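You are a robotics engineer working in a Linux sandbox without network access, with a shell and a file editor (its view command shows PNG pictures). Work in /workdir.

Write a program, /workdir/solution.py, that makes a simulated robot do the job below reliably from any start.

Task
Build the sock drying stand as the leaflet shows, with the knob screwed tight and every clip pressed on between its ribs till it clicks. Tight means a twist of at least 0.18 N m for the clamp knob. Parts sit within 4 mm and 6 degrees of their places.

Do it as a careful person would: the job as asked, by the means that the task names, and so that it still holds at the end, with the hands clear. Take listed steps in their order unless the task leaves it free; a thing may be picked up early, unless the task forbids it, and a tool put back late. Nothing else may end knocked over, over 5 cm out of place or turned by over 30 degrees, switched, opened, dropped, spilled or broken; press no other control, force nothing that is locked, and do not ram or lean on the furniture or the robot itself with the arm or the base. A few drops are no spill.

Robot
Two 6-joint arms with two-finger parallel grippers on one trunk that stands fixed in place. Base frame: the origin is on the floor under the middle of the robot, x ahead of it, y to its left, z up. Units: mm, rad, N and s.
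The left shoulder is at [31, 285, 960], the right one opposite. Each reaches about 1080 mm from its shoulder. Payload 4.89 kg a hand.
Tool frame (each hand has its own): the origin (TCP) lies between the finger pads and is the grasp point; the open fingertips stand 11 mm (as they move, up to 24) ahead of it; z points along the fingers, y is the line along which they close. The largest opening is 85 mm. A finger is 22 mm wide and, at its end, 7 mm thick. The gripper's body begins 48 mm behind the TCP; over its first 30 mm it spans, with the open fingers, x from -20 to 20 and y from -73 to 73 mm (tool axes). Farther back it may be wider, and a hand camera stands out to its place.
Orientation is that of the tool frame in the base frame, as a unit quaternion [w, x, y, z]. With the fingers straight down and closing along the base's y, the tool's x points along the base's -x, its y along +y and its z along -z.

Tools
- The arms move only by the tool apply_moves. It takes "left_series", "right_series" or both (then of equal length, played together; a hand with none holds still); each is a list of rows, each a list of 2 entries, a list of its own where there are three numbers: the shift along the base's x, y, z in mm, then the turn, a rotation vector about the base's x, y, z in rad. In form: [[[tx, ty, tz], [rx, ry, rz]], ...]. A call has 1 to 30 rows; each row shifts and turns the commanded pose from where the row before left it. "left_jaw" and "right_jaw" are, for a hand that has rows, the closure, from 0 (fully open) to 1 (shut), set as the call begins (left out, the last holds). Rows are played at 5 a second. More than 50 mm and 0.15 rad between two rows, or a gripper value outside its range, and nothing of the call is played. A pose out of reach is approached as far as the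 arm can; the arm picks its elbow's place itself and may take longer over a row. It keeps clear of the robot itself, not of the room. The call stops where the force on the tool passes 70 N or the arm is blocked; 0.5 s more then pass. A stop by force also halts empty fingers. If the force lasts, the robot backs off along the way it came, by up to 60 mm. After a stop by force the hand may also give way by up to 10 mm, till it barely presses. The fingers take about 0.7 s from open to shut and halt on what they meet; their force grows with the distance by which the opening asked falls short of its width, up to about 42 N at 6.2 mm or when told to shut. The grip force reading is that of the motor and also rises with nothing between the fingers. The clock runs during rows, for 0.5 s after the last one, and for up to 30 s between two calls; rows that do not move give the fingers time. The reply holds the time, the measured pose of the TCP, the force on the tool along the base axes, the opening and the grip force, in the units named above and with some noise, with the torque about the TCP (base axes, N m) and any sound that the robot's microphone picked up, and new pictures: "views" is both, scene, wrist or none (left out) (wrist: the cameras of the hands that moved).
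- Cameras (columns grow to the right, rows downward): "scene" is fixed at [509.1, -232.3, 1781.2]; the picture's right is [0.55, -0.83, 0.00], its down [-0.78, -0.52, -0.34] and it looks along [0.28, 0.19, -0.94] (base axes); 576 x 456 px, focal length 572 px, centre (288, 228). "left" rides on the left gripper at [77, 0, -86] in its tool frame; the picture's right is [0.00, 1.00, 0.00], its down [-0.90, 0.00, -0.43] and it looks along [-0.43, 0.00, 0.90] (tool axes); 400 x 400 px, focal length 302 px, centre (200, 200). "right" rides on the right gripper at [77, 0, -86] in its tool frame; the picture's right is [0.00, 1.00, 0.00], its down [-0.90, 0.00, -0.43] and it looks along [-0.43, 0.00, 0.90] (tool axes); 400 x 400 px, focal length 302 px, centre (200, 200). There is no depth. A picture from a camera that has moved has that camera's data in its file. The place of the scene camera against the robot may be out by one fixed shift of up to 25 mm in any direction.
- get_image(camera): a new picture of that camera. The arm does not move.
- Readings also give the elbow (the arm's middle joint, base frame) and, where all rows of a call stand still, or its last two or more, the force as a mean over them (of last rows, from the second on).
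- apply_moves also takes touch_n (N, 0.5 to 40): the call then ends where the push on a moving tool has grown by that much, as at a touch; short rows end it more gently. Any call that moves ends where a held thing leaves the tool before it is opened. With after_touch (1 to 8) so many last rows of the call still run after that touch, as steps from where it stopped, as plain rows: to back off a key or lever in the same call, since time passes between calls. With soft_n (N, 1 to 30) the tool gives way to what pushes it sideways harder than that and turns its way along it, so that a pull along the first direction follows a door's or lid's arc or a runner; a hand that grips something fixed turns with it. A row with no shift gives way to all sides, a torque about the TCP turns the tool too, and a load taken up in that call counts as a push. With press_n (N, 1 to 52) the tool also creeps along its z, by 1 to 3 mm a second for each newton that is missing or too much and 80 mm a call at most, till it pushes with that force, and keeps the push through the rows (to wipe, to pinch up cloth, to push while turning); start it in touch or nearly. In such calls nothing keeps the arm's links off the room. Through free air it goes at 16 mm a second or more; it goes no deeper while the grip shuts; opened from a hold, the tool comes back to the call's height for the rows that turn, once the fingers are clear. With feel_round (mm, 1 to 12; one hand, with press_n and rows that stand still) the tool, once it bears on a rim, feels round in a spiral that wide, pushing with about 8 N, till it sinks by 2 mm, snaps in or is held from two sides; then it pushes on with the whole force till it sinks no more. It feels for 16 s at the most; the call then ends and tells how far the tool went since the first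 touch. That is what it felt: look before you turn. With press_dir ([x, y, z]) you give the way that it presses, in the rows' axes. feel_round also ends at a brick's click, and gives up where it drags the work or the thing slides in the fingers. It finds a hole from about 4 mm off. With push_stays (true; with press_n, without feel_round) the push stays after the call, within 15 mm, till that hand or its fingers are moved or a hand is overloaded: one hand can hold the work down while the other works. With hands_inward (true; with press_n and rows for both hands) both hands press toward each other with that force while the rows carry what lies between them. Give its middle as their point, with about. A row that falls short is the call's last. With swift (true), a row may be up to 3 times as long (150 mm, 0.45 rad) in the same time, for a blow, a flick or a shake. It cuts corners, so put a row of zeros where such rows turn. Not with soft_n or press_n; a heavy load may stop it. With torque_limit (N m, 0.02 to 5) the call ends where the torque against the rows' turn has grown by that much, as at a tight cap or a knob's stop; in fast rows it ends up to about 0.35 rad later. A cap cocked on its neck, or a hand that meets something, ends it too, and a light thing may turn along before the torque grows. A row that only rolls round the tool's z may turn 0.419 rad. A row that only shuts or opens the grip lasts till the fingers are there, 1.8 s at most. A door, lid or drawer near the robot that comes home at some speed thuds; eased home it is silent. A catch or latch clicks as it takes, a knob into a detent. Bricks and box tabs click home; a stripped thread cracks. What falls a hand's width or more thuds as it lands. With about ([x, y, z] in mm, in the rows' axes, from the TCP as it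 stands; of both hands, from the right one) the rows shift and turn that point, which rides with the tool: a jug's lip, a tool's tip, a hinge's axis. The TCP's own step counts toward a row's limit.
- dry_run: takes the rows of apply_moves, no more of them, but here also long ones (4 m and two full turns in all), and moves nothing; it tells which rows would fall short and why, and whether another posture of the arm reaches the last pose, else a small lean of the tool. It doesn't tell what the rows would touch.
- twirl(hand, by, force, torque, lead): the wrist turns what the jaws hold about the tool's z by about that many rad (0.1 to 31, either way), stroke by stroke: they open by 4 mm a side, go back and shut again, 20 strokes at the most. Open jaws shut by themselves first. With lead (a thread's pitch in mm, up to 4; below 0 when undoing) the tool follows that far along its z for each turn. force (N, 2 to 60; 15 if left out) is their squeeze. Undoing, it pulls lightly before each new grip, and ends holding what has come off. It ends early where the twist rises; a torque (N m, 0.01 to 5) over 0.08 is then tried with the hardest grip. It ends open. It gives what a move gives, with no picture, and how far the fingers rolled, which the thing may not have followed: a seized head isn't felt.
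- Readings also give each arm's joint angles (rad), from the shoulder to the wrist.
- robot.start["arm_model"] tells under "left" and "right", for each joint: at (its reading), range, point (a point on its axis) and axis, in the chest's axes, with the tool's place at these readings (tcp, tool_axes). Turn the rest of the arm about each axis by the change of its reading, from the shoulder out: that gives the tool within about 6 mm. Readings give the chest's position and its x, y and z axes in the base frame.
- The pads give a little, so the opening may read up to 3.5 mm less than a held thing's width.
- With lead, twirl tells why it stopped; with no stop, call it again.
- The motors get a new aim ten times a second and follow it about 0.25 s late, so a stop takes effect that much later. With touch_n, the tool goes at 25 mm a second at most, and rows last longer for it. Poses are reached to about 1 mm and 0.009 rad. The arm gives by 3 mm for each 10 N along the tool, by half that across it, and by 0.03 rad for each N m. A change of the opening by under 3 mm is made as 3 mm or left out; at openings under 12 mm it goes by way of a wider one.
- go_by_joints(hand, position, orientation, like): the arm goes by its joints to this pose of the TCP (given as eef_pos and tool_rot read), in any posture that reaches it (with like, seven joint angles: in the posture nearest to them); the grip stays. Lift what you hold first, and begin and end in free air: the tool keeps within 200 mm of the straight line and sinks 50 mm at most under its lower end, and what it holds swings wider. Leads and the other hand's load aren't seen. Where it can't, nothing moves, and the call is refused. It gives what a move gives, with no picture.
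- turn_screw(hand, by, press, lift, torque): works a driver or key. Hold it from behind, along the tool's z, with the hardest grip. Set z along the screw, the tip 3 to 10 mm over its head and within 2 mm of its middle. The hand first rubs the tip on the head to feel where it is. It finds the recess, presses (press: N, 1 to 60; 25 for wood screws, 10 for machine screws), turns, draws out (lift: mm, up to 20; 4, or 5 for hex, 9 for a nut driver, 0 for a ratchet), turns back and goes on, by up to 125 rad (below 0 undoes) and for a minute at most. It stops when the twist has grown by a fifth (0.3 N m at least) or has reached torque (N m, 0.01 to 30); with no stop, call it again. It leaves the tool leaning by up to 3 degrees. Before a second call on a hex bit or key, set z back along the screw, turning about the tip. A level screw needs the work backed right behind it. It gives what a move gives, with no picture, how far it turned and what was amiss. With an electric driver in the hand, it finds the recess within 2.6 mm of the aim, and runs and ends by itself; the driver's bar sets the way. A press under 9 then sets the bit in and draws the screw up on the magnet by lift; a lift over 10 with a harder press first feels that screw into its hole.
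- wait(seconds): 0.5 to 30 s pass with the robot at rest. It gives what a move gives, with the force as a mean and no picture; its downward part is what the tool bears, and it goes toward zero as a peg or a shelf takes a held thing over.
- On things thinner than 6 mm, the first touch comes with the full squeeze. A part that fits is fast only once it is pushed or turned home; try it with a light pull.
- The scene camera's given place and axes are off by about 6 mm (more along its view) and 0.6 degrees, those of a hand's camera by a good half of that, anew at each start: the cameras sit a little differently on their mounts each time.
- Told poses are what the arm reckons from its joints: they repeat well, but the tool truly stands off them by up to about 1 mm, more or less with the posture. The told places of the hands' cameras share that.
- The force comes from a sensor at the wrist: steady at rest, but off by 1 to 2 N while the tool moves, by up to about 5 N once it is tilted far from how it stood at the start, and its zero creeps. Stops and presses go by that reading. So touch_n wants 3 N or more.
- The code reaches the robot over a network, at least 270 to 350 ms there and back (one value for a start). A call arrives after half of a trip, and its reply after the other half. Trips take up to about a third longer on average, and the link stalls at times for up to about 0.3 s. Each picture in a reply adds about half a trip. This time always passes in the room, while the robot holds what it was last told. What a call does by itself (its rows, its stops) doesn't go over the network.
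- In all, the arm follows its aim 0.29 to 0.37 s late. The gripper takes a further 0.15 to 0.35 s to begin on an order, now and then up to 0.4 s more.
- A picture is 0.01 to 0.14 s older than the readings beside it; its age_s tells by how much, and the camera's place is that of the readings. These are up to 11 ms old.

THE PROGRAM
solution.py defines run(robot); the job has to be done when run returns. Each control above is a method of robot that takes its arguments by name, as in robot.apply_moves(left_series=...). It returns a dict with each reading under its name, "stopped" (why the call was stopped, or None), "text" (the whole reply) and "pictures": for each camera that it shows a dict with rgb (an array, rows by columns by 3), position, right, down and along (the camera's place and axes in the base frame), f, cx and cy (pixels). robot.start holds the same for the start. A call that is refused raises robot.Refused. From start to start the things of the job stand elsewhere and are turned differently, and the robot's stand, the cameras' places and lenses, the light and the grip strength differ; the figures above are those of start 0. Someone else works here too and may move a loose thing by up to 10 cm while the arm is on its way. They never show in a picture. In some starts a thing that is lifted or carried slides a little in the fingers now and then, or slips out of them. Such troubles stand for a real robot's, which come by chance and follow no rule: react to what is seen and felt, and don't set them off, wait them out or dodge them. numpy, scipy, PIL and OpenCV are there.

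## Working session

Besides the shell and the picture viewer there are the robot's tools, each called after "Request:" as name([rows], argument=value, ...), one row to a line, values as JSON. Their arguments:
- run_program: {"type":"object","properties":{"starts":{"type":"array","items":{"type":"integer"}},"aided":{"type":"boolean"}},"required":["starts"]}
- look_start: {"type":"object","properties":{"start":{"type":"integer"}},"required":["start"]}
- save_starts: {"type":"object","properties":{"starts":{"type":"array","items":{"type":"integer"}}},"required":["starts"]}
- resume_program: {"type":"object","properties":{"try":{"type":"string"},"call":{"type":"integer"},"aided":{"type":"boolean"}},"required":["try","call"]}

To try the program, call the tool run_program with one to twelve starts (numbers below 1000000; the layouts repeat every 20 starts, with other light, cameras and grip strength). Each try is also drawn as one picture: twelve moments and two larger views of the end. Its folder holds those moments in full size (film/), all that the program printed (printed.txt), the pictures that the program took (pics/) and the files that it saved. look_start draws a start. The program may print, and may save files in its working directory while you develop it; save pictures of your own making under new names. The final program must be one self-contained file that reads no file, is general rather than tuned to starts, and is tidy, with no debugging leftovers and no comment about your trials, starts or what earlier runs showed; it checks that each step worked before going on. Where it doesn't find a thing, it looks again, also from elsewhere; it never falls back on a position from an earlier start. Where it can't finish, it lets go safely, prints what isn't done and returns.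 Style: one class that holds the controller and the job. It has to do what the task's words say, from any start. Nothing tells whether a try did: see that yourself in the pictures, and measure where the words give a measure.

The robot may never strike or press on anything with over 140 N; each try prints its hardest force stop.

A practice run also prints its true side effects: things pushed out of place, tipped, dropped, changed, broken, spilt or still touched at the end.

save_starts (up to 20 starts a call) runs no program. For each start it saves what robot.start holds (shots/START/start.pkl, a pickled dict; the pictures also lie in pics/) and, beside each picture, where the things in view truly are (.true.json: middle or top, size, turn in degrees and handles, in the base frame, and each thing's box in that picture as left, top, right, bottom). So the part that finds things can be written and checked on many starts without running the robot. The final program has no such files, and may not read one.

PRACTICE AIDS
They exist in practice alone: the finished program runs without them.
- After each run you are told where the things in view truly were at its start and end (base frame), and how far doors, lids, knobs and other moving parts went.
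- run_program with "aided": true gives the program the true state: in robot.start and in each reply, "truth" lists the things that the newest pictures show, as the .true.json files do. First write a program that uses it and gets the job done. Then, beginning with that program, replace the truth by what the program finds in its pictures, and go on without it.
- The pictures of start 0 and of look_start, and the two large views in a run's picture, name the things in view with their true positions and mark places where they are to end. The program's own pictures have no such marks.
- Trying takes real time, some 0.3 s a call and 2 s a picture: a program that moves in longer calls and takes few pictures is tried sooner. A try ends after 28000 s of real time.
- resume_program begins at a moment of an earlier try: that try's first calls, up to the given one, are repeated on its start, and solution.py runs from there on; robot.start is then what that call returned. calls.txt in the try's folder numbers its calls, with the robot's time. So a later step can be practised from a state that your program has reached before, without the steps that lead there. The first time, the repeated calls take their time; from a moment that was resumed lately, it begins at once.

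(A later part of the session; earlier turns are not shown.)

```bash
cd /workdir && sed -n 300,784p src/d_job.py
```

```text
            offset = option.pose[:3, 3] - centre
            option.cost = apart(offset, sum(centre - point for point in taken)) / max(apart(offset, 0), 20)
        return [option for option in seats if all(apart(option.pose[:3, 3], point) > 12 for point in taken)]

    def seatings(self, seats, arm, grasp, start):
        """The (cost, seat) of those seats that a grasp brings into reach."""
        tools = np.array([option.pose @ grasp.pose for option in seats])
        return [(option.cost + 2 * (1 + tool[2, 2]) + 0.3 * np.abs(joints - start).max() + self.whim(), option)
                for option, tool, joints in zip(seats, tools, solve(arm, tools, SPARE)) if not np.isnan(joints[0])]

    def plan_direct(self, part, at):
        """One grasp that takes a part from a pose into a seat."""
        seats, things, blocked = self.free_seats(part.kind), without(self.things, part), []
        options = [(cost + more, arm, grasp, option) for cost, arm, grasp, joints in self.picks(part, at) if grasp.final
                   for more, option in self.seatings(seats, arm, grasp, joints)]
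        for cost, arm, grasp, option in by_cost(options):
            if (arm.name, id(grasp)) in blocked:
                continue
            if not station(arm, part.kind, at, grasp, things):
                blocked.append((arm.name, id(grasp)))
            elif seat_station(arm, part.kind, option.pose, grasp, things):
                return Record(cost=cost, part=part, arm=arm, grasp=grasp, meeting=None, seat=option)
        return None

    def plan_handover(self, part, at):
        """A grasp, and a place in the air where the other hand takes the part over to seat it."""
        kind, seats, things = part.kind, self.free_seats(part.kind), without(self.things, part)
        places = box((740, 810), range(-300, 301, 100), (870, 960, 1070))
        costs = (places[:, 2] - 870) / 150 + apart(places, at[:3, 3]) / 400 + ramp(apart(places, self.site[:3, 3]), 200, 100)
        takes = [(grasp.cost, taker, grasp, option) for taker in self.arms for grasp in grasps(kind, np.eye(4), -np.inf)
                 if grasp.final for option in itertools.islice(
                     (option for _, option in by_cost(self.seatings(seats, taker, grasp, taker.joints))
                      if seat_station(taker, kind, option.pose, grasp, things)), 1)]
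        pairs = [(cost + more, giver, grasp, taker, take, option) for cost, giver, grasp, _ in self.picks(part, at)
                 for more, taker, take, option in takes if taker is not giver]
        for cost, giver, grasp, taker, take, option in by_cost(pairs):
            meetings = self.meetings(kind, giver, grasp, taker, take, places, costs, things)
            if hands_fit(grasp, take) and station(giver, kind, at, grasp, things):
                for meeting in meetings:
                    return Record(cost=cost, part=part, arm=giver, grasp=grasp, meeting=meeting, take=take, seat=option)
        return None

    @staticmethod
    def meetings(kind, giver, grasp, taker, take, places, costs, things):
        """Free poses of a part at which the two hands hold it from above, each from its own side."""
        first, second = grasp.pose[:3, 2], take.pose[:3, 2]
        upright = tool_axes(-Z, giver.mirror[1] * Y) @ tool_axes(unit(first + second), unit(first - second)).T
        headings = (0, 0.35, -0.35, 0.7, -0.7)
        poses = np.array([pose(place - rotation @ SHAPES[kind].middle, rotation) for heading in headings
                          for rotation in [turn(heading * Z) @ upright] for place in places])
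        giving, taking = solve(giver, poses @ grasp.pose, 2 * SPARE), solve(taker, poses @ take.pose, 2 * SPARE)
        costs = np.add.outer(np.abs(headings), costs).ravel() + 0 * (giving + taking)[:, 0]
        for k in np.argsort(costs)[:min(60, np.isfinite(costs).sum())]:
            held = things + [make_thing(kind, poses[k])]
            givers, takers = body(giver, giving[k], grasp.width), body(taker, taking[k], take.width)
            if clearance(np.hstack([givers, takers]), things, None, CRUISE)[0] > 2 * FREE and all(
                    way_out(arm, tool, -tool[:3, 2], 48, held, width + SLACK, None, other[0]) is not None
                    for arm, tool, width, other in ((giver, poses[k] @ grasp.pose, grasp.width, takers),
                                                    (taker, poses[k] @ take.pose, take.width, givers))):
                yield poses[k]

    def free_spots(self, part):
        """The (cost, point) of roomy places among the parts, near this one and in easy reach."""
        low, high = self.area
        points = box(np.arange(low[0] + 40, high[0] - 40, 15), np.arange(low[1] + 30, high[1] - 30, 15), (TABLE + 8,))
        room = np.min([distance_to(thing, points) for thing in without(self.things, part)] + [self.off_track(points)], 0)
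        reach = np.min([apart(points, arm.base) for arm in self.arms], 0)
        costs = (3 * ramp(room, part.shape.radius + 50, 20) + ramp(reach, 760, 1060) * 5 + ramp(points[:, 0], low[0] + 90, low[0])
                 + apart(points, middle_of(part)) / 400 + 6 * ramp(apart(points, self.site[:3, 3]), 250, 150))
        costs[room < 25] = np.inf
        spots = []
        while len(spots) < 24 and costs.min() < np.inf:
            spots.append((costs.min() + self.whim(), points[costs.argmin()] * (1, 1, 0)))
            costs[apart(points, spots[-1][1]) < 40] = np.inf
        return spots

    def plan_set_down(self, part, picks, suits=None):
        """One of these grasps, and a place on the table for the part that suits what is to follow."""
        kind, things = part.kind, without(self.things, part)
        future = things + finished_stand(self.site)
        targets = [(cost + 3 * rank, shifted(pose(rotation=k * 30 * DEGREE * Z) @ way.poses[0], point))
                   for cost, point in self.free_spots(part) for rank, way in SET_DOWN[kind] for k in range(12)]
        poses = np.array([at for _, at in targets]).reshape(-1, 4, 4)
        options = []
        for cost, arm, grasp, start in picks:
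            tools = poses @ grasp.pose
            costs = ([more for more, _ in targets] + 3 * (1 + tools[:, 2, 2])
                     + 0.3 * np.abs(solve(arm, tools, SPARE) - start).max(1))
            usable = np.nonzero(np.isfinite(costs) & (tools[:, 2, 2] < -0.45))[0]
            if len(usable) and (arm.part or station(arm, kind, part.pose, grasp, things)):
                options += [(cost + costs[k], arm, grasp, k) for k in usable]
        refused = set()
        for cost, arm, grasp, k in by_cost(options)[:1500]:
            at = poses[k]
            corners = placed(at, part.shape.corners)[:, :2]
            if k in refused or (corners < self.area[0]).any() or (corners > self.area[1]).any():
                continue
            points = placed(at, part_points(kind))
            if min([distance_to(thing, points).min() for thing in things] + [self.off_track(points).min()]) < 10:
                refused.add(k)
            elif station(arm, kind, at, grasp, future):
                if not suits or suits(part, at):
                    return Record(cost=cost, part=part, arm=arm, grasp=grasp, meeting=None, seat=None, spot=at)
                refused.add(k)
        return None

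    def plan_rake(self, part):
        """A way to draw a part that no grasp gets at to where one may."""
        things = without(self.things, part)
        options = [(hook.cost + apart(middle_of(part), arm.base) / 50 - length / 50 + self.whim(), arm, hook, length)
                   for arm in self.arms for hook in hooks(part, arm.base) for length in (45, 75, 110)]
        for cost, arm, hook, length in by_cost(options):
            tool, shifts = part.pose @ hook.pose, np.linspace(0, length * hook.pull, 8)
            joints = solve(arm, [shifted(tool, shift) for shift in shifts], STRETCHED)
            points = (hook.points + shifts[1:, None]).reshape(-1, 3)
            if (np.isfinite(joints).all() and points[:, 0].min() > self.area[0][0]
                    and clearance(body(arm, joints, 0), things).min() > 2
                    and all(distance_to(thing, points).min() > -1 for thing in things)):
                back = way_out(arm, tool, -tool[:3, 2], 48, self.things, 0)
                if back is not None:
                    return Record(cost=cost, part=part, arm=arm, hook=hook, back=back, shift=shifts[-1])
        return None

    def plan(self, kind):
        """The next move towards seating a part of this kind, by the simplest means that there is."""
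        def one_step_left(part, at):
            return self.plan_direct(part, at) or (kind == "arm" and self.plan_handover(part, at))

        parts = self.loose(kind)
        neighbours = [thing for thing in without(self.loose(), *parts)
                      if any(distance_to(thing, [middle_of(part)])[0] < 110 for part in parts)]
        means = ((parts, lambda part: self.plan_direct(part, part.pose)),
                 (parts * (kind == "arm"), lambda part: self.plan_handover(part, part.pose)),
                 (parts, lambda part: self.plan_set_down(part, self.picks(part, part.pose), one_step_left)),
                 (parts * (kind != "arm"), lambda part: self.plan_handover(part, part.pose)),
                 (parts, lambda part: self.plan_set_down(part, self.picks(part, part.pose))),
                 ([part for part in parts if not self.picks(part, part.pose)], self.plan_rake),
                 (neighbours, lambda part: self.plan_set_down(part, self.picks(part, part.pose))),
                 (parts, self.plan_rake))
        for candidates, planner in means:
            plans = list(filter(None, map(planner, candidates)))
            if plans:
                return min(plans, key=lambda plan: plan.cost)
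        self.lose(*parts)
        raise RuntimeError(f"no hand can get at the {kind}")

    def off_track(self, points, site=None):
        """How far points lie from the track along which the foot has yet to slide."""
        start, end = self.of_kind("foot")[0].pose[:3, 3], (self.site if site is None else site)[:3, 3]
        return np.min([apart(points, point) for point in np.linspace(start, end, 12)], 0) - 85

    def choose_site(self):
        """Picks a place for the stand that both hands reach all round, with the fewest parts to clear away."""
        foot = self.of_kind("foot")[0].pose
        outlines = [(thing.kind in SEATS, placed(thing.pose, part_points(thing.kind)))
                    for thing in without(self.things, *self.of_kind("foot"))]
        options = []
        for point in box(np.arange(0, 101, 15) + max(self.area[0][0] + 75, 715), np.arange(-90, 61, 15), (TABLE,)):
            cost = max(apart(point, arm.base) - 810 + 30 * arm.mirror[1] for arm in self.arms) / 20
            for movable, points in outlines:
                track = self.off_track(points, pose(point)).min()
                cost += (max(track < 12, ramp(apart(points.mean(0), point), 210, 130)) if movable else 20 * (track < 15))
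            options.append((cost, point))
        _, point = by_cost(options)[0]
        turned = (SITE_HEADING - heading_of(foot) + QUARTER / 2) % QUARTER - QUARTER / 2
        self.site = pose(point, (heading_of(foot) + turned) * Z)

    def out_of_the_way(self, part, at):
        """Whether a part in this pose is off the foot's track, and can be taken from beside the stand."""
        if self.off_track(placed(at, part_points(part.kind))).min() < 10:
            return False
        fixed = finished_stand(self.site) + self.of_kind("leaflet", "batten")
        return (part.kind in ("pole", "hub") or apart(placed(at, part.shape.middle), self.site[:3, 3]) > 260
                or any(station(arm, part.kind, at, grasp, fixed)
                       for _, arm, grasp, _ in by_cost(self.picks(part, at)) if grasp.cost < 2.5))

    # ------------------------------------------------------------------------ handling

    def take(self, arm, part, grasp):
        """From a pose behind it, closes the fingers on a part."""
        tool, start = part.pose @ grasp.pose, arm.tool
        behind = shifted(tool, -tool[:3, 2] * norm((tool - start)[:3, 3]))
        if np.isnan(solve(arm, [behind, tool])).any():
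            raise RuntimeError(f"the {part.kind} lies out of reach")
        if self.feel_along(arm, behind, tool) < 3:
            self.move(arm, opening=0)
            if -3.5 < arm.opening - grasp.width < 2.5:
                offset = (inverse(tool) @ arm.tool)[:3, 3] * (1, 0, 1)
                arm.part, arm.grasp = part, Record(pose=grasp.pose @ pose(offset), width=grasp.width)
                return
            self.move(arm, opening=grasp.width + SLACK)
        self.move(arm, straight(arm.tool, behind, 25))
        if not self.other(arm).part:
            self.doubt(tool[:3, 3], 45)
            self.lose(part)
        raise RuntimeError(f"the fingers did not get the {part.kind}")

    def release(self, arm):
        """Lets go and draws back along the fingers.  Gives the view from there."""
        opening, arm.part = arm.grasp.width + SLACK, None
        direction = -arm.tool[:3, 2]
        back = way_out(arm, arm.tool, direction, 48, self.things, opening, None, self.spheres(self.other(arm)), 0)
        way = straight(arm.tool, shifted(arm.tool, 60 * direction) if back is None else back, 20)
        self.move(arm, opening=opening)
        return self.move(arm, way, still=2, look=True)

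    def carry_out(self, plan):
        """Picks a part up, hands it over if need be, and seats it or sets it down."""
        arm, part = plan.arm, plan.part
        stops = station(arm, part.kind, part.pose, plan.grasp, without(self.things, part))
        self.use(arm)
        before = part.pose
        self.see_lying(self.travel(arm, stops.back, plan.grasp.width + SLACK), part)
        if rows_needed([before, part.pose])[0] > 0.2:
            stops = station(arm, part.kind, part.pose, plan.grasp, without(self.things, part))
            if not stops:
                return
        self.take(arm, part, plan.grasp)
        lead = stops.above
        if plan.meeting is not None:
            arm, lead = self.hand_over(arm, plan, lead), None
        if plan.seat:
            self.seat_part(arm, plan.seat, lead)
        else:
            self.set_down(arm, plan.spot, lead)

    def rake(self, plan):
        arm, part = plan.arm, plan.part
        self.use(arm)
        self.see_lying(self.travel(arm, plan.back, 0), part)
        tool = part.pose @ plan.hook.pose
        if np.isnan(solve(arm, tool)).any():
            raise RuntimeError(f"the {part.kind} lies out of reach")
        self.feel_along(arm, shifted(tool, 40 * unit(Z - tool[:3, 2])), tool)
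        self.feel_along(arm, shifted(arm.tool, plan.shift))
        self.displace(part, pose((arm.tool - tool)[:3, 3] * (0.7, 0.7, 0)))
        self.lose(part)
        self.move(arm, straight(arm.tool, shifted(arm.tool, 60 * Z), 20))

    def hand_over(self, giver, plan, lead):
        """Passes a part to the other hand, and gives that hand."""
        part, taker = giver.part, self.other(giver)
        self.see_held(self.travel(giver, plan.meeting @ giver.grasp.pose, lead=lead), giver)
        tool, opening = part.pose @ plan.take.pose, plan.take.width + SLACK
        back = way_out(taker, tool, -tool[:3, 2], 48, self.things, opening, None, self.spheres(giver), 0)
        if back is None:
            raise RuntimeError("the hands cannot meet")
        view = self.travel(taker, back, opening)
        if giver.opening < giver.grasp.width - 5:
            giver.part = None
            self.lose(part)
            raise RuntimeError(f"the {part.kind} slipped out of the hand")
        self.refit(view, part, OFFERED, part.pose, hiding=[Record(shape=gripper_shape(round(giver.opening)), pose=giver.tool)])
        giver.grasp.pose = inverse(part.pose) @ giver.tool
        self.take(taker, part, plan.take)
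        self.release(giver)
        self.use(taker)
        return taker

    def set_down(self, arm, at, lead=None):
        part = arm.part
        stops = station(arm, part.kind, at, arm.grasp, without(self.things, part))
        above = stops.above if stops else shifted(at @ arm.grasp.pose, 70 * Z)
        self.see_held(self.travel(arm, above, lead=lead), arm)
        tool = at @ arm.grasp.pose
        if self.feel_along(arm, shifted(tool, (above - tool)[:3, 3] * Z), shifted(tool, -3 * Z)) > 12:
            self.move(arm, straight(arm.tool, above, 25))
            self.lose(*[thing for thing in without(self.loose(), part) if distance_to(thing, [at[:3, 3]])[0] < 80])
            raise RuntimeError(f"something lies where the {part.kind} was to go")
        view = self.release(arm)
        part.pose = at
        self.see_lying(view, part)

    def seat_part(self, arm, option, lead):
        """Puts the held part into its seat, lets go, and looks whether it sits there."""
        part, where = arm.part, SEATS[arm.part.kind]
        for nudge in (0, 1.2, -1.2):
            at = seat_pose(part.kind, option.base, option.place)
            stops = seat_station(arm, part.kind, at, arm.grasp, without(self.things, part))
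            if not stops:
                raise RuntimeError(f"the {part.kind} sits askew in the hand")
            view = self.travel(arm, stops.above, lead=lead)
            self.see_held(view, arm)
            if not self.see_stand(view):
                self.lose(*self.of_kind("foot"))
                raise RuntimeError("the stand is not where it was")
            at = seat_pose(part.kind, option.base, option.place)
            tool = at @ pose(nudge * X) @ arm.grasp.pose
            over = shifted(tool, (where.entry + 6) * Z)
            self.move(arm, straight(arm.tool, over, 15), still=2)
            if self.push_home(arm, over, tool):
                break
            lead = shifted(arm.tool, (over - arm.tool)[2, 3] * Z + 8 * Z)
            self.feel_along(arm, lead)
        else:
            raise RuntimeError(f"the {part.kind} does not go into its seat")
        view = self.release(arm)
        part.pose, part.base = option.base.pose @ option.place, option.base
        self.see_stand(view)
        if not self.shows_seated(view, part):
            part.base = None
            self.lose(part)
            raise RuntimeError(f"the {part.kind} did not stay in its seat")

    def push_home(self, arm, over, tool):
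        """Lowers the held part into its seat.  Tells whether it went all the way, a clip with its click."""
        def height():
            return (arm.tool - tool)[2, 3]

        arm.clicked, down = False, dict(press_dir=[0, 0, -1])
        self.feel_along(arm, over, shifted(tool, -5 * Z), step=4)
        allowed = 3.5 if arm.part.kind == "knob" else 7
        if height() > allowed:
            self.move(arm, still=3, press_n=10, feel_round=3, **down)
        if height() > allowed or arm.part.kind not in ("blue", "yellow"):
            return height() <= allowed
        for force in (13, 22, 32):
            if not arm.clicked:
                self.move(arm, still=3, press_n=force, **down)
        return arm.clicked

    def slide_foot(self):
        """Draws the foot by its socket to the stand's site."""
        foot = self.of_kind("foot")[0]
        things = without(self.things, foot)
        for _, arm, grasp, _ in by_cost(self.picks(foot, foot.pose)):
            start, end = foot.pose @ grasp.pose, self.site @ grasp.pose
            joints, opening = solve(arm, straight(start, end, 20), SPARE), grasp.width + SLACK
            back = way_out(arm, start, -start[:3, 2], 72, self.things, opening)
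            if back is not None and np.isfinite(joints).all() and clearance(body(arm, joints, opening), things).min() > 5:
                break
        else:
            raise RuntimeError("no hand can slide the foot")
        self.use(arm)
        self.see_lying(self.travel(arm, back, opening), foot)
        self.take(arm, foot, grasp)
        self.move(arm, straight(arm.tool, self.site @ arm.grasp.pose, 14), still=2)
        view = self.release(arm)
        foot.pose = pose(foot.pose[:3, 3] * (1, 1, 0) + TABLE * Z, heading_of(foot.pose) * Z)
        self.see_lying(view, foot)

    def tighten(self):
        """Screws the knob down stroke by stroke, till it resists with the twist that is wanted."""
        knob, swing = self.of_kind("knob")[0], 2.8
        arm = min(self.arms, key=lambda arm: apart(arm.base, knob.pose[:3, 3]) - 30 * (arm is self.busy))
        grasp = next(grasp for grasp in grasps("knob", np.eye(4), -np.inf) if grasp.final)
        tools = [pose(knob.pose[:3, 3] + 4.5 * Z, k * QUARTER * Z) @ grasp.pose for k in range(4)]
        tool, joints = min(zip(tools, solve(arm, tools)), key=lambda pair: np.nan_to_num(abs(pair[1][5]), nan=9))
        tool, opening = tool @ pose(rotation=(-swing - arm.mirror[1] * joints[5]) * Z), grasp.width + SLACK
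        self.use(arm)
        self.travel(arm, shifted(tool, 45 * Z), opening, look=False)
        if self.feel_along(arm, tool) > 3:
            raise RuntimeError("the fingers do not get round the knob")

        def rolls(start, end, step):
            angles = np.linspace(start, end, int(abs(end - start) / step) + 2)[1:]
            return [tool @ pose(rotation=angle * Z) for angle in angles]

        for _ in range(12):
            idle = self.reply[f"{arm.name}_wrist_torque"][2]
            self.move(arm, opening=0)
            if abs(arm.opening - grasp.width) > 6:
                self.move(arm, opening=opening)
                raise RuntimeError("the fingers did not get the knob")
            sink = -Z * min(PITCH * swing / np.pi, (inverse(knob.base.pose) @ knob.pose)[2, 3] - 216)
            tool, knob.pose, free_run = shifted(tool, sink), shifted(knob.pose, sink), np.clip(30 - self.screwed, 0, 2 * swing)
            self.move(arm, [tool] + rolls(0, free_run, ROW_ROLL) + rolls(free_run, 2 * swing, 0.12), still=0, torque_limit=TIGHT)
            angle = arm.mirror[1] * arm.joints[5] + swing
            self.screwed += angle
            if self.reply["stopped"] and self.screwed > 25:
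                self.move(arm, still=3)
                self.tight = True
                break
            self.move(arm, opening=opening)
            self.move(arm, rolls(angle, 0, ROW_ROLL))
        arm.grasp = grasp
        view = self.release(arm)
        if not self.tight:
            raise RuntimeError("the knob does not get tight")
        self.square_up(knob)
        self.see_stand(view)

    def square_up(self, knob):
        """The tight knob has pressed the hub and the arms level."""
        for part in self.built(*PLAY):
            height = PLAY[part.kind][0]
            level = pose(placed(part.pose, height * Z) - height * Z, heading_of(part.pose) * Z)
            self.displace(part, level @ inverse(part.pose))
        knob.pose = knob.base.pose @ pose(216 * Z)

    def inspect(self):
        """Looks the finished stand over from above; a clip that is gone has to be found again."""
        view = self.look_at(middle_of(self.of_kind("hub")[0]), 250)
        if view and self.see_stand(view):
            for clip in self.of_kind("blue", "yellow"):
                if not self.shows_seated(view, clip):
                    clip.base = None
                    self.lose(clip)
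        self.inspected = not self.lost

    # ------------------------------------------------------------------------ the course of the job

    def step(self):
        """Does the next thing that is due.  Tells whether there was any."""
        holder = next((arm for arm in self.arms if arm.part), None)
        due = [kind for kind in SEATS if self.loose(kind)]
        if self.area is None:
            self.survey()
        elif holder:
            self.put_away(holder)
        elif self.lost:
            self.search()
        elif self.site is None:
            self.choose_site()
        elif "pole" in due and self.clear_site():
            pass
        elif not self.tight and set(due) <= {"blue", "yellow"}:
            self.tighten()
        elif due:
            plan = self.plan(due[0])
            (self.rake if hasattr(plan, "hook") else self.carry_out)(plan)
        elif not self.inspected:
            self.inspect()
        else:
            return False
        return True

    def clear_site(self):
        """Moves one part out of the way, or else the foot to its site.  Tells whether there was need."""
        parts = [part for part in self.loose() if not self.out_of_the_way(part, part.pose)]
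        plans = [self.plan_set_down(part, self.picks(part, part.pose), self.out_of_the_way) for part in parts]
        if any(plans):
            self.carry_out(min(filter(None, plans), key=lambda plan: plan.cost))
            return True
        foot = self.of_kind("foot")[0]
        if apart(foot.pose[:3, 3], self.site[:3, 3]) > 10 or norm(turn_between(foot.pose, self.site)) > 0.12:
            self.slide_foot()
            return True
        return False

    def put_away(self, arm):
        """Frees a hand of the part that a setback has left in it."""
        plan = arm.part.kind != "foot" and self.plan_set_down(arm.part, [(0, arm, arm.grasp, arm.joints)])
        if plan:
            self.use(arm)
            self.set_down(arm, plan.spot)
        else:
            self.let_go(arm)

    def let_go(self, arm):
        """Lowers a held part till something bears it, and opens the hand."""
        part = arm.part
        self.feel_along(arm, shifted(arm.tool, (TABLE - 3 - placed(part.pose, part.shape.corners)[:, 2].min()) * Z))
        self.release(arm)
        self.lose(part)

    def attempt(self, action, *arguments):
        """Gives an action's result, or counts a setback and gives True."""
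        try:
            return action(*arguments)
        except (RuntimeError, self.robot.Refused) as trouble:
            print(f"Setback: {trouble}.")
            self.setbacks += 1
            return True

    def build(self):
        for _ in range(MOST_STEPS):
            setbacks = self.setbacks
            if not self.attempt(self.step) or self.setbacks >= MOST_SETBACKS:
                break
            for arm in self.arms * (self.setbacks > setbacks):
                self.attempt(self.back_off, arm)
        for arm in self.arms:
            if arm.part:
                self.attempt(self.let_go, arm)
            self.attempt(self.back_off, arm)
            self.attempt(self.park, arm)
        undone = [f"{missing} x {kind}" for kind in SEATS
                  if (missing := COUNTS[kind] - len(self.built(kind)))]
        undone += ["the knob is not tight"] * (not self.tight)
        print("Not done: " + ", ".join(undone) + "." if undone else "The stand is built.")


def run(robot):
    StandBuilder(robot).build()
```

```bash
cd /workdir && cat src/b_vision.py
```

```text
# ---------------------------------------------------------------------------- vision

# How far a fit may shift (mm) and turn (rad) a thing from where it is thought to be.
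ON_TABLE = (15, 15, 0.05, 1e-3, 1e-3, 0.3)
SEEN_BEFORE = (2.5, 2.5, 0.05, 1e-3, 1e-3, 0.04)
AS_GRASPED = (1.0, 0.3, 0.5, 0.003, 0.01, 0.003)
SLID = (5, 0.3, 5, 0.003, 0.15, 0.003)
OFFERED = (2, 2, 0.7, 0.005, 0.005, 0.02)

PADS = make_shape([("dark", np.array([(x, side * y, z) for y in (42.5, 44.5) for x, z in
                                      ((11, -27), (11, 7.5), (8.5, 10), (-8.5, 10), (-11, 7.5), (-11, -27))]))
                   for side in (1, -1)])


def rest(kind, rotation, headings, period=2 * np.pi, usual=True, lift=0.0):
    """One way for a thing to lie on a level top, at evenly spread headings."""
    return Record(usual=usual, poses=[pose(lift * Z, Z * period * k / headings) @ lying(kind, rotation)
                                      for k in range(headings)])


def clip_rests(kind):
    return [rest(kind, 0 * X, 12, np.pi), rest(kind, QUARTER * Y, 24),
            rest(kind, np.pi * X, 12, np.pi, usual=False), rest(kind, QUARTER * X, 24, usual=False)]


RESTS = dict(
    foot=[rest("foot", 0 * X, 6, QUARTER)],
    batten=[rest("batten", 0 * X, 24, np.pi)],
    hub=[rest("hub", 0 * X, 9, QUARTER), rest("hub", QUARTER * X, 12, np.pi, usual=False)],
    pole=[rest("pole", QUARTER * Y, 72)],
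    knob=[rest("knob", 0 * X, 3, QUARTER / 2), rest("knob", np.pi * X, 1, usual=False),
          rest("knob", -109 * DEGREE * X, 18, usual=False)],
    arm=[rest("arm", QUARTER * X, 48), rest("arm", -QUARTER * X, 48), rest("arm", 8.9 * DEGREE * Y, 48),
         rest("arm", np.pi * X, 48, usual=False)],
    blue=clip_rests("blue"), yellow=clip_rests("yellow"))
ACROSS_BATTEN = rest("arm", 0 * X, 48, lift=-20)
LEAST_AREA = dict(foot=6000, batten=2000, hub=900, pole=1100, knob=450, arm=550, blue=300, yellow=300)
SUPPORTS = dict(batten=BATTEN_TOP, foot=DISC_TOP)


def ramp(values, low, high):
    return np.clip((values - low) / (high - low), 0, 1)


def colour_maps(rgb):
    """How far each pixel is of each colour (0 to 1), with the table's brown as the reference."""
    log = np.log(cv2.GaussianBlur(rgb, (0, 0), 0.6) + 4)
    red, blue, light = log[..., 0] - log[..., 1], log[..., 2] - log[..., 1], log.mean(2)
    glare = ramp(log.max(2), 5.2, 5.4)      # there the colours fade, and the cast with them
    pale_cool, pale_bluish = glare * ramp(-red, 0.04, 0.1), ramp(blue, 0.04, 0.075)
    pale_yellow = glare * ramp(-blue - 3 * np.maximum(red, 0), 0.03, 0.09)
    for least_red, most_blue in ((0.05, -0.08), (0.12, -0.17)):
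        brown = (red > least_red) & (blue < most_blue) & (blue > -0.6) & (light > 4.3)
        if brown.sum() > 2000:
            red, blue = red - np.median(red[brown]) + 0.2, blue - np.median(blue[brown]) - 0.26
    light = light - (np.median(light[brown]) if brown.sum() > 2000 else 5.0)
    warmth, yellowness = (red - blue) / 0.46, -1.3 * red - blue
    lit = ramp(light, -1.5, -1.1)
    cool = np.maximum(ramp(-red, 0.1, 0.22) * lit, pale_cool)
    bluish = (1 - glare) * ramp((blue + 0.26) / np.maximum(0.2 - red, 0.05), 0.45, 0.58) + glare * pale_bluish
    neutral = ramp(warmth, 0.7, 0.45) * (1 - cool)
    return dict(
        blue=np.maximum(ramp(blue - red, 0.1, 0.28) * lit, pale_cool) * bluish, teal=cool * (1 - bluish),
        yellow=np.maximum(ramp(yellowness, 0.24, 0.4) * ramp(-blue, 0.3, 0.45) * lit, pale_yellow),
        white=neutral * ramp(light + 0.3 * warmth, 0.1, 0.25), steel=neutral,
        grey=neutral * ramp(warmth, 0.55, 0.3) * ramp(light, 0.45, 0.25),
        tan=ramp(yellowness + 0.4 * np.maximum(light, 0), 0.08, 0.16) * ramp(warmth, 0.5, 0.7) * ramp(light, -0.4, -0.2),
        dark=ramp(light, -0.3, -0.7))


def make_view(picture, tool, opening, mount):
    """A hand camera's picture; mount is what that camera's told place lacks, in tool axes."""
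    rgb = np.asarray(picture["rgb"], np.float32)
    return Record(
        rgb=rgb, size=rgb.shape[:2], maps=colour_maps(rgb), focal=picture["f"],
        eye=np.array(picture["position"], float) + tool[:3, :3] @ mount,
        axes=np.array([picture[name] for name in ("right", "down", "along")], float),
        centre=np.array([picture["cx"], picture["cy"]]) - 0.5,
        gripper=Record(shape=gripper_shape(round(opening)), pose=tool))


def project(view, points):
    local = (points - view.eye) @ view.axes.T
    return view.centre + view.focal * local[..., :2] / np.maximum(local[..., 2:], 5)


def in_view(view, point):
    return np.abs(project(view, point) - view.centre).max() < 0.5 * view.size[0]


def rays(view, pixels):
    return unit((pixels - view.centre) / view.focal @ view.axes[:2] + view.axes[2])


def at_height(view, pixels, z):
    """Where the rays of these pixels come down to a height."""
    along = rays(view, pixels)
    return view.eye + along * (z - view.eye[2]) / np.minimum(along[..., 2:], -0.05)


def sample(image, pixels):
    """An image's values between its pixels, at an array of rows of places."""
    pixels = pixels.astype(np.float32)
    return cv2.remap(image, pixels[..., 0], pixels[..., 1], cv2.INTER_LINEAR, borderMode=cv2.BORDER_REPLICATE)


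def silhouette(view, shape, at, colour=None):
    """The mask of a shape in a view, or of its solids of one colour."""
    mask = np.zeros(view.size, np.uint8)
    pixels = np.round(np.clip(project(view, placed(at, shape.corners)), -3000, 3000) * 16).astype(np.int32)
    for corners, own_colour in zip(np.split(pixels, shape.splits), shape.colours):
        if colour in (None, own_colour):
            cv2.fillConvexPoly(mask, cv2.convexHull(corners), 1, shift=4)
    return mask


def first_hits(view, pixels, things):
    """The distance, the colour and the thing's index of what the ray of each pixel meets first."""
    along = rays(view, pixels)
    depth, colour, owner = np.full(len(along), np.inf), np.full(len(along), "", "U8"), np.full(len(along), -1)
    for index, thing in enumerate(things):
        way = middle_of(thing) - view.eye
        near = np.nonzero(way @ way - np.maximum(along @ way, 0) ** 2 < thing.shape.radius ** 2)[0]
        if len(near):
            planes = thing.shape.planes
            slope = planes[..., :3] @ (along[near] @ thing.pose[:3, :3]).T + 1e-9
            reach = -(planes @ np.append(placed(inverse(thing.pose), view.eye), 1))[..., None] / slope
            enter = np.where(slope < 0, reach, 0).max(1)
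            enter[enter >= np.where(slope > 0, reach, np.inf).min(1)] = np.inf
            nearer = enter.min(0) < depth[near]
            hit = near[nearer]
            depth[hit], owner[hit] = enter.min(0)[nearer], index
            colour[hit] = thing.shape.colours[enter.argmin(0)[nearer]]
    return depth, colour, owner


def outline(view, thing, others):
    """Points along those edges of a thing that should show, with their outward normals in the view."""
    edges = thing.shape.edges
    eye = np.append(placed(inverse(thing.pose), view.eye), 1)
    a, b, near = project(view, placed(thing.pose, [edges.a, edges.b, edges.near]))
    shows = ((edges.first @ eye > 0) != (edges.second @ eye > 0)) & ~np.isin(edges.colour, ("mirror", "steel"))
    if thing.shape is SHAPES["pole"] and thing.pose[2, 0] > -0.9:
        shows &= edges.colour != "white"    # the polished pole looks white only where it faces up
    counts = np.where(shows, np.clip((norm(b - a, axis=1) - 1) // 2.5, 0, 70), 0).astype(int)
    edge = np.repeat(np.arange(len(counts)), counts)
    share = (np.arange(len(edge)) - (np.cumsum(counts) - counts)[edge] + 1) / (counts[edge] + 1)
    points = placed(thing.pose, edges.a[edge] + share[:, None] * (edges.b - edges.a)[edge])
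    pixels, normals = project(view, points), unit((b - a)[edge][:, ::-1] * (1, -1))
    normals *= np.sign(((pixels - near[edge]) * normals).sum(1))[:, None]
    colours, rim = edges.colour[edge], edges.rim[edge]
    depth, colour, owner = (values.reshape(2, -1) for values in first_hits(
        view, np.vstack([pixels - normals, pixels + 2 * normals]), [thing, *others]))
    keep = ((owner[0] == 0) & (colour[0] == colours) & (rim | (colour[1] != colours))
            & (depth[1] > norm(points - view.eye, axis=1) - 4)
            & (np.minimum(pixels, np.array(view.size[::-1]) - 1 - pixels).min(1) > 3))
    return points[keep], pixels[keep], normals[keep], colours[keep], rim[keep]


def outlines(view, things, others):
    """The outlines of several things, which may hide one another, as one."""
    parts = [outline(view, thing, without(things, thing) + others) for thing in things]
    return Record(**dict(zip(("points", "pixels", "normals", "colours", "rim"), map(np.concatenate, zip(*parts)))))


def edge_offsets(view, line, reach):
    """How far out along each normal the picture's edge lies (px), and how clear it is (0 to 1)."""
    steps = np.arange(-reach - 2, reach + 2.1, 0.5)
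    spots = line.pixels[:, None] + steps[:, None] * line.normals[:, None]
    aside = 0.6 * (line.normals[:, ::-1] * (1, -1))[:, None]
    rgb = (sample(view.rgb, spots + aside) + sample(view.rgb, spots - aside)) / 2
    within = np.zeros(spots.shape[:2])
    for colour in set(line.colours):
        within[line.colours == colour] = sample(view.maps[colour], spots[line.colours == colour])
    if line.rim.any():
        light = rgb[line.rim].mean(2)
        within[line.rim] *= ramp(light / (np.percentile(light * within[line.rim], 75) + 1), 0.55, 0.85)
    slope = norm(rgb[:, 5:-3] - rgb[:, 3:-5], axis=2)
    leaves = np.clip(within[:, :-8] - within[:, 8:], 0, 1)
    steps = steps[4:-4]
    merit = np.sqrt(slope) * (0.1 + leaves) * (1 - 0.4 * (steps / reach) ** 2)
    merit[:, 1:-1] *= (slope[:, 1:-1] >= slope[:, :-2]) & (slope[:, 1:-1] >= slope[:, 2:])
    best, row = merit[:, 1:-1].argmax(1) + 1, np.arange(len(merit))
    before, peak, after = (slope[row, best + k] for k in (-1, 0, 1))
    offsets = steps[best] + 0.25 * (after - before) / np.maximum(2 * peak - before - after, 1e-3)
    return offsets, ramp(peak, 3, 12) * (0.15 + 0.85 * leaves[row, best]) * (merit[row, best] > 0)


def fit(view, things, others, spread, frame=None, reaches=(7, 4, 2.5, 2), start=np.eye(4)):
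    """Moves things as one body onto the picture's edges, as far as spread allows in frame's axes.

    Gives that motion, the number of edge points, the share of them that found their edge,
    and the least such share among those that face one way.
    """
    frame = pose(middle_of(things[0])) if frame is None else frame
    stiffness = np.diag(1 / np.array([*spread, 0.4]) ** 2)
    change, motion = np.append(start[:3, 3], [*turn_between(np.eye(4), start), 0]), frame @ start @ inverse(frame)
    for reach in reaches:
        line = outlines(view, [Record(shape=thing.shape, pose=motion @ thing.pose) for thing in things], others)
        if len(line.points) < 8:
            return Record(motion=np.eye(4), count=0, share=0.0, weakest=0.0)
        offsets, clarity = edge_offsets(view, line, reach)
        wanted, points = (line.pixels * line.normals).sum(1) + offsets, placed(inverse(motion), line.points)
        for scale in reach * np.array([1, 0.5, 0.3, 0.3]):
            world = placed(motion, points)
            pixels = project(view, world)
            misses = wanted - (pixels * line.normals).sum(1) - change[6]
            lean = ((pixels - view.centre) * line.normals).sum(1, keepdims=True)
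            pull = ((view.focal * line.normals @ view.axes[:2] - lean * view.axes[2])
                    / ((world - view.eye) @ view.axes[2])[:, None])
            slopes = np.column_stack([pull @ frame[:3, :3], np.cross(world - frame[:3, 3], pull) @ frame[:3, :3],
                                      np.ones(len(pull))])
            weighted = slopes.T * (0.7 * clarity / (1 + (misses / scale) ** 2))
            change += np.linalg.solve(weighted @ slopes + stiffness, weighted @ misses - stiffness @ change)
            motion = frame @ pose(change[:3], change[3:6]) @ inverse(frame)
    found, weights = ramp(clarity, 0.1, 0.4) * ramp(np.abs(misses), 1.6, 0.8), 1 + 2 * line.rim
    facing = (line.normals @ drum(1, (0,), 36)[:18, :2].T) ** 8
    return Record(motion=motion, count=len(found), share=np.average(found, weights=weights),
                  weakest=((found @ facing + 1) / (facing.sum(0) + 1)).min())


def best_fit(view, things, others, spread, frame, starts, reaches=(12, 7, 4, 2.5, 2)):
    """The best of the fits from where the things are thought to be and from further starts."""
    best = fit(view, things, others, spread, frame, reaches)
    for start in starts:
        if best.share > 0.8 and best.weakest > 0.6:
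            break
        result = fit(view, things, others, spread, frame, reaches, start)
        if result.share + result.weakest > best.share + best.weakest + 0.1 and result.count > best.count / 2:
            best = result
    return best


def mount_error(view):
    """What a camera's told place lacks (tool axes), from where it sees its open fingers' pads."""
    tool = view.gripper.pose
    result = best_fit(view, [Record(shape=PADS, pose=tool)], [], (6, 6, 6, 1e-3, 1e-3, 1e-3), tool,
                      map(pose, box((-4, 4), (-3, 3), (-6, 6))), (14, 8, 4, 2, 2))
    return -(inverse(tool) @ result.motion @ tool)[:3, 3], result.share


def evidence(view, kind, others):
    """For each colour of a kind: 1 where a pixel has it, -1 where not, 0 where other things may be."""
    hidden = silhouette(view, view.gripper.shape, view.gripper.pose)
    for other in others:
        if other.kind not in SUPPORTS:
            hidden |= silhouette(view, other.shape, other.pose)
    hidden = cv2.dilate(hidden, np.ones((5, 5), np.uint8))
    doubt = np.max([view.maps[colour] for colour in ("blue", "yellow", "teal", "white", "steel", "dark")], 0)
    if kind == "batten":
        hidden |= cv2.dilate((view.maps["white"] > 0.5).astype(np.uint8), np.ones((5, 5), np.uint8))
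    return {colour: (1 - hidden) * (view.maps[colour] - (1 - view.maps[colour]) * (1 - 0.7 * doubt))
            for colour in set(SHAPES[kind].colours) - {"mirror"}}


def support_under(point, others, margin=0.0):
    """The batten or the foot, if one of them lies under a point."""
    for other in others:
        if other.kind in SUPPORTS and distance_to(other, [(*point[:2], TABLE + 0.01)])[0] < margin:
            return other
    return None


def guesses(view, kind, maps, pixel, others):
    """For each way of resting, the poses near a pixel whose silhouettes cover the most evidence."""
    shape, spot = SHAPES[kind], at_height(view, pixel, TABLE + 12)
    rests = [(None, way) for way in RESTS[kind]]
    support = support_under(spot, others, 0.7 * shape.radius) if kind not in SUPPORTS else None
    if support:
        rests += [(support, way) for way in RESTS[kind] + [ACROSS_BATTEN] * (kind == "arm" and support.kind == "batten")]
    axes = tool_axes(unit(spot - view.eye), unit(np.cross(spot - view.eye, view.axes[0]))).T
    per_mm, half = min(0.7, 50 / shape.radius), 1.1 * shape.radius
    small, large = (Record(eye=view.eye, axes=axes, focal=per_mm * norm(spot - view.eye),
                           size=(2 * reach + 1,) * 2, centre=np.full(2, reach))
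                    for reach in (int(half * per_mm), int(1.8 * half * per_mm)))
    grid = project(view, view.eye + 100 * rays(large, np.indices(large.size)[::-1].transpose(1, 2, 0)))
    seen = np.minimum(grid, np.array(view.size[::-1]) - 1 - grid).min(2) >= 0
    windows = {colour: sample(cv2.GaussianBlur(values, (3, 3), 0), grid) * seen for colour, values in maps.items()}
    kept = []
    for support, way in rests:
        scored = []
        for at in way.poses:
            middle = placed(at, shape.middle) + (SUPPORTS[support.kind] * Z if support else 0)
            at = shifted(at, at_height(view, pixel, middle[2]) - placed(at, shape.middle))
            scores = sum(cv2.matchTemplate(window, silhouette(small, shape, at, colour).astype(np.float32),
                                           cv2.TM_CCORR) for colour, window in windows.items())
            _, score, _, corner = cv2.minMaxLoc(scores)
            place = at_height(large, corner + small.centre, middle[2])
            if kind in SUPPORTS or support_under(place, others) is support:
                scored.append((score, way.usual, shifted(at, place - placed(at, shape.middle))))
        chosen = []
        for option in sorted(scored, key=lambda option: -option[0]):
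            differs = all(norm(turn_between(option[2], other[2])) > 0.6 for other in chosen)
            if len(way.poses) < 7 or differs and len(chosen) < 2:
                chosen.append(option)
        kept += chosen
    best = max([option[0] for option in kept], default=0)
    return [(usual, at) for score, usual, at in kept if score > 0.55 * best]


def coverage(view, maps, thing):
    """The evidence that a thing's silhouette covers, and all that it could, in square mm."""
    pixels = np.argwhere(silhouette(view, thing.shape, thing.pose))[:, ::-1]
    stride = 1 + len(pixels) // 3000
    pixels = pixels[::stride]
    colours = first_hits(view, pixels, [thing])[1]
    values = np.concatenate([maps[colour][tuple(pixels[colours == colour].T[::-1])] for colour in maps])
    return np.array([values.sum(), np.abs(values).sum()]) * stride * (norm(middle_of(thing) - view.eye) / view.focal) ** 2


def judge(views, all_maps, kind, at, others):
    """Fits a guess to the first view and weighs it against the evidence and the edges of them all."""
    thing, covered, edges = make_thing(kind, at), np.zeros(2), np.zeros(2)
    for view, maps in zip(views, all_maps):
        if view is views[0]:
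            result = fit(view, [thing], [view.gripper, *others], ON_TABLE)
            thing.pose = at = result.motion @ at
            thing.seen = coverage(view, maps, thing)[1]
        else:
            result = fit(view, [thing], [view.gripper, *others], SEEN_BEFORE, reaches=(5, 2.5, 2))
            at = result.motion @ thing.pose
        covered += coverage(view, maps, make_thing(kind, at))
        edges += result.count * np.array([result.share, 1])
    thing.fill, thing.share = covered[0] / max(covered[1], 1), edges[0] / max(edges[1], 1)
    thing.score = covered[0] * thing.share
    return thing


def seeds(view, maps, kind):
    """The middles of the patches where a kind may lie, each with its promise and its mask."""
    mask = (np.max([maps[colour] for colour in maps if colour != "steel"], 0) > 0.3).astype(np.uint8)
    unseen = np.pad(np.abs(list(maps.values())).max(0)[2:-2, 2:-2] < 1e-6, 2, constant_values=True)
    unseen = cv2.dilate(unseen.astype(np.uint8), np.ones((5, 5), np.uint8))
    count, labels, stats, middles = cv2.connectedComponentsWithStats(mask)
    cut = np.bincount(labels[unseen > 0], minlength=count)
    for label in range(1, count):
        spot = at_height(view, middles[label], TABLE + 12)
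        area = stats[label, cv2.CC_STAT_AREA] * (norm(spot - view.eye) / view.focal) ** 2
        if area > LEAST_AREA[kind] and 540 < spot[0] < 1230 and abs(spot[1]) < 750:
            patch = labels == label
            if kind != "pole" or (maps["teal"][patch] > 0.3).sum() > 15:
                promise = min(area / LEAST_AREA[kind], 3) - cut[label] / 10 - norm(middles[label] - view.centre) / 200
                yield promise, middles[label], patch


def find(views, kind, others, count, near=None, within=np.inf):
    """Finds up to so many things of a kind, besides the others, that lie at rest in the views."""
    found, rejected = [], [np.zeros(view.size, bool) for view in views]
    for _ in range(count + 5):
        if len(found) == count:
            break
        all_maps = [evidence(view, kind, others + found) for view in views]
        options = []
        for index, view in enumerate(views):
            for promise, pixel, patch in seeds(view, all_maps[index], kind):
                way = 0 if near is None else norm(at_height(view, pixel, near[2]) - near)
                if rejected[index][patch].mean() < 0.5 and way < within:
                    options.append((promise - way / 5, index, pixel, patch))
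        if not options:
            break
        _, index, pixel, patch = max(options, key=lambda option: option[0])
        spot = at_height(views[index], pixel, TABLE + 12)
        order = [index] + [k for k, view in enumerate(views) if k != index and in_view(view, spot)]
        judged = [(judge([views[k] for k in order], [all_maps[k] for k in order], kind, at, others + found), usual)
                  for usual, at in guesses(views[index], kind, all_maps[index], pixel, others + found)]
        best = max(judged, key=lambda pair: pair[0].score * (1 if pair[1] else 0.85), default=[None])[0]
        if best and best.fill > (0.7 if kind in SUPPORTS else 0.35) and best.share > 0.5 and best.seen > LEAST_AREA[kind]:
            found.append(best)
        else:
            rejected[index] |= patch
    return found


def find_leaflet(views):
    """The leaflet, from the longest straight white edge that faces the robot; views look away from it."""
    points = []
    for view in views:
        free = cv2.dilate(silhouette(view, view.gripper.shape, view.gripper.pose), np.ones((9, 9), np.uint8)) == 0
        pale = view.maps["steel"] > 0.5
        rows, columns = np.nonzero(pale[1:] & ~pale[:-1] & free[1:])
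        points.append(at_height(view, np.column_stack([columns, rows + 1.0]), TABLE)[:, :2])
    points = np.unique(np.round(np.vstack(points) / 3) * 3, axis=0)
    points = points[(points[:, 0] > 800) & (points[:, 0] < 1200) & (np.abs(points[:, 1]) < 650)]
    best, most = None, 50
    for heading in np.arange(-45, 46) * DEGREE:
        depth, side = (points @ turn(heading * Z)[:2, :2]).T
        cells = np.histogram2d(depth, side, (np.arange(300, 1500, 3), np.arange(-1400, 1400, 4)))[0]
        cells = cv2.dilate((cells > 0).astype(np.float32), np.ones((3, 1), np.uint8))
        votes = cv2.GaussianBlur(cv2.boxFilter(cells, -1, (105, 1), normalize=False), (9, 3), 0)
        _, score, _, (column, row) = cv2.minMaxLoc(votes)
        if score > most:
            best, most = pose(rotation=heading * Z) @ pose((301.5 + 3 * row, 4 * column - 1398, TABLE)), score
    return None if best is None else make_thing("leaflet", best)
```

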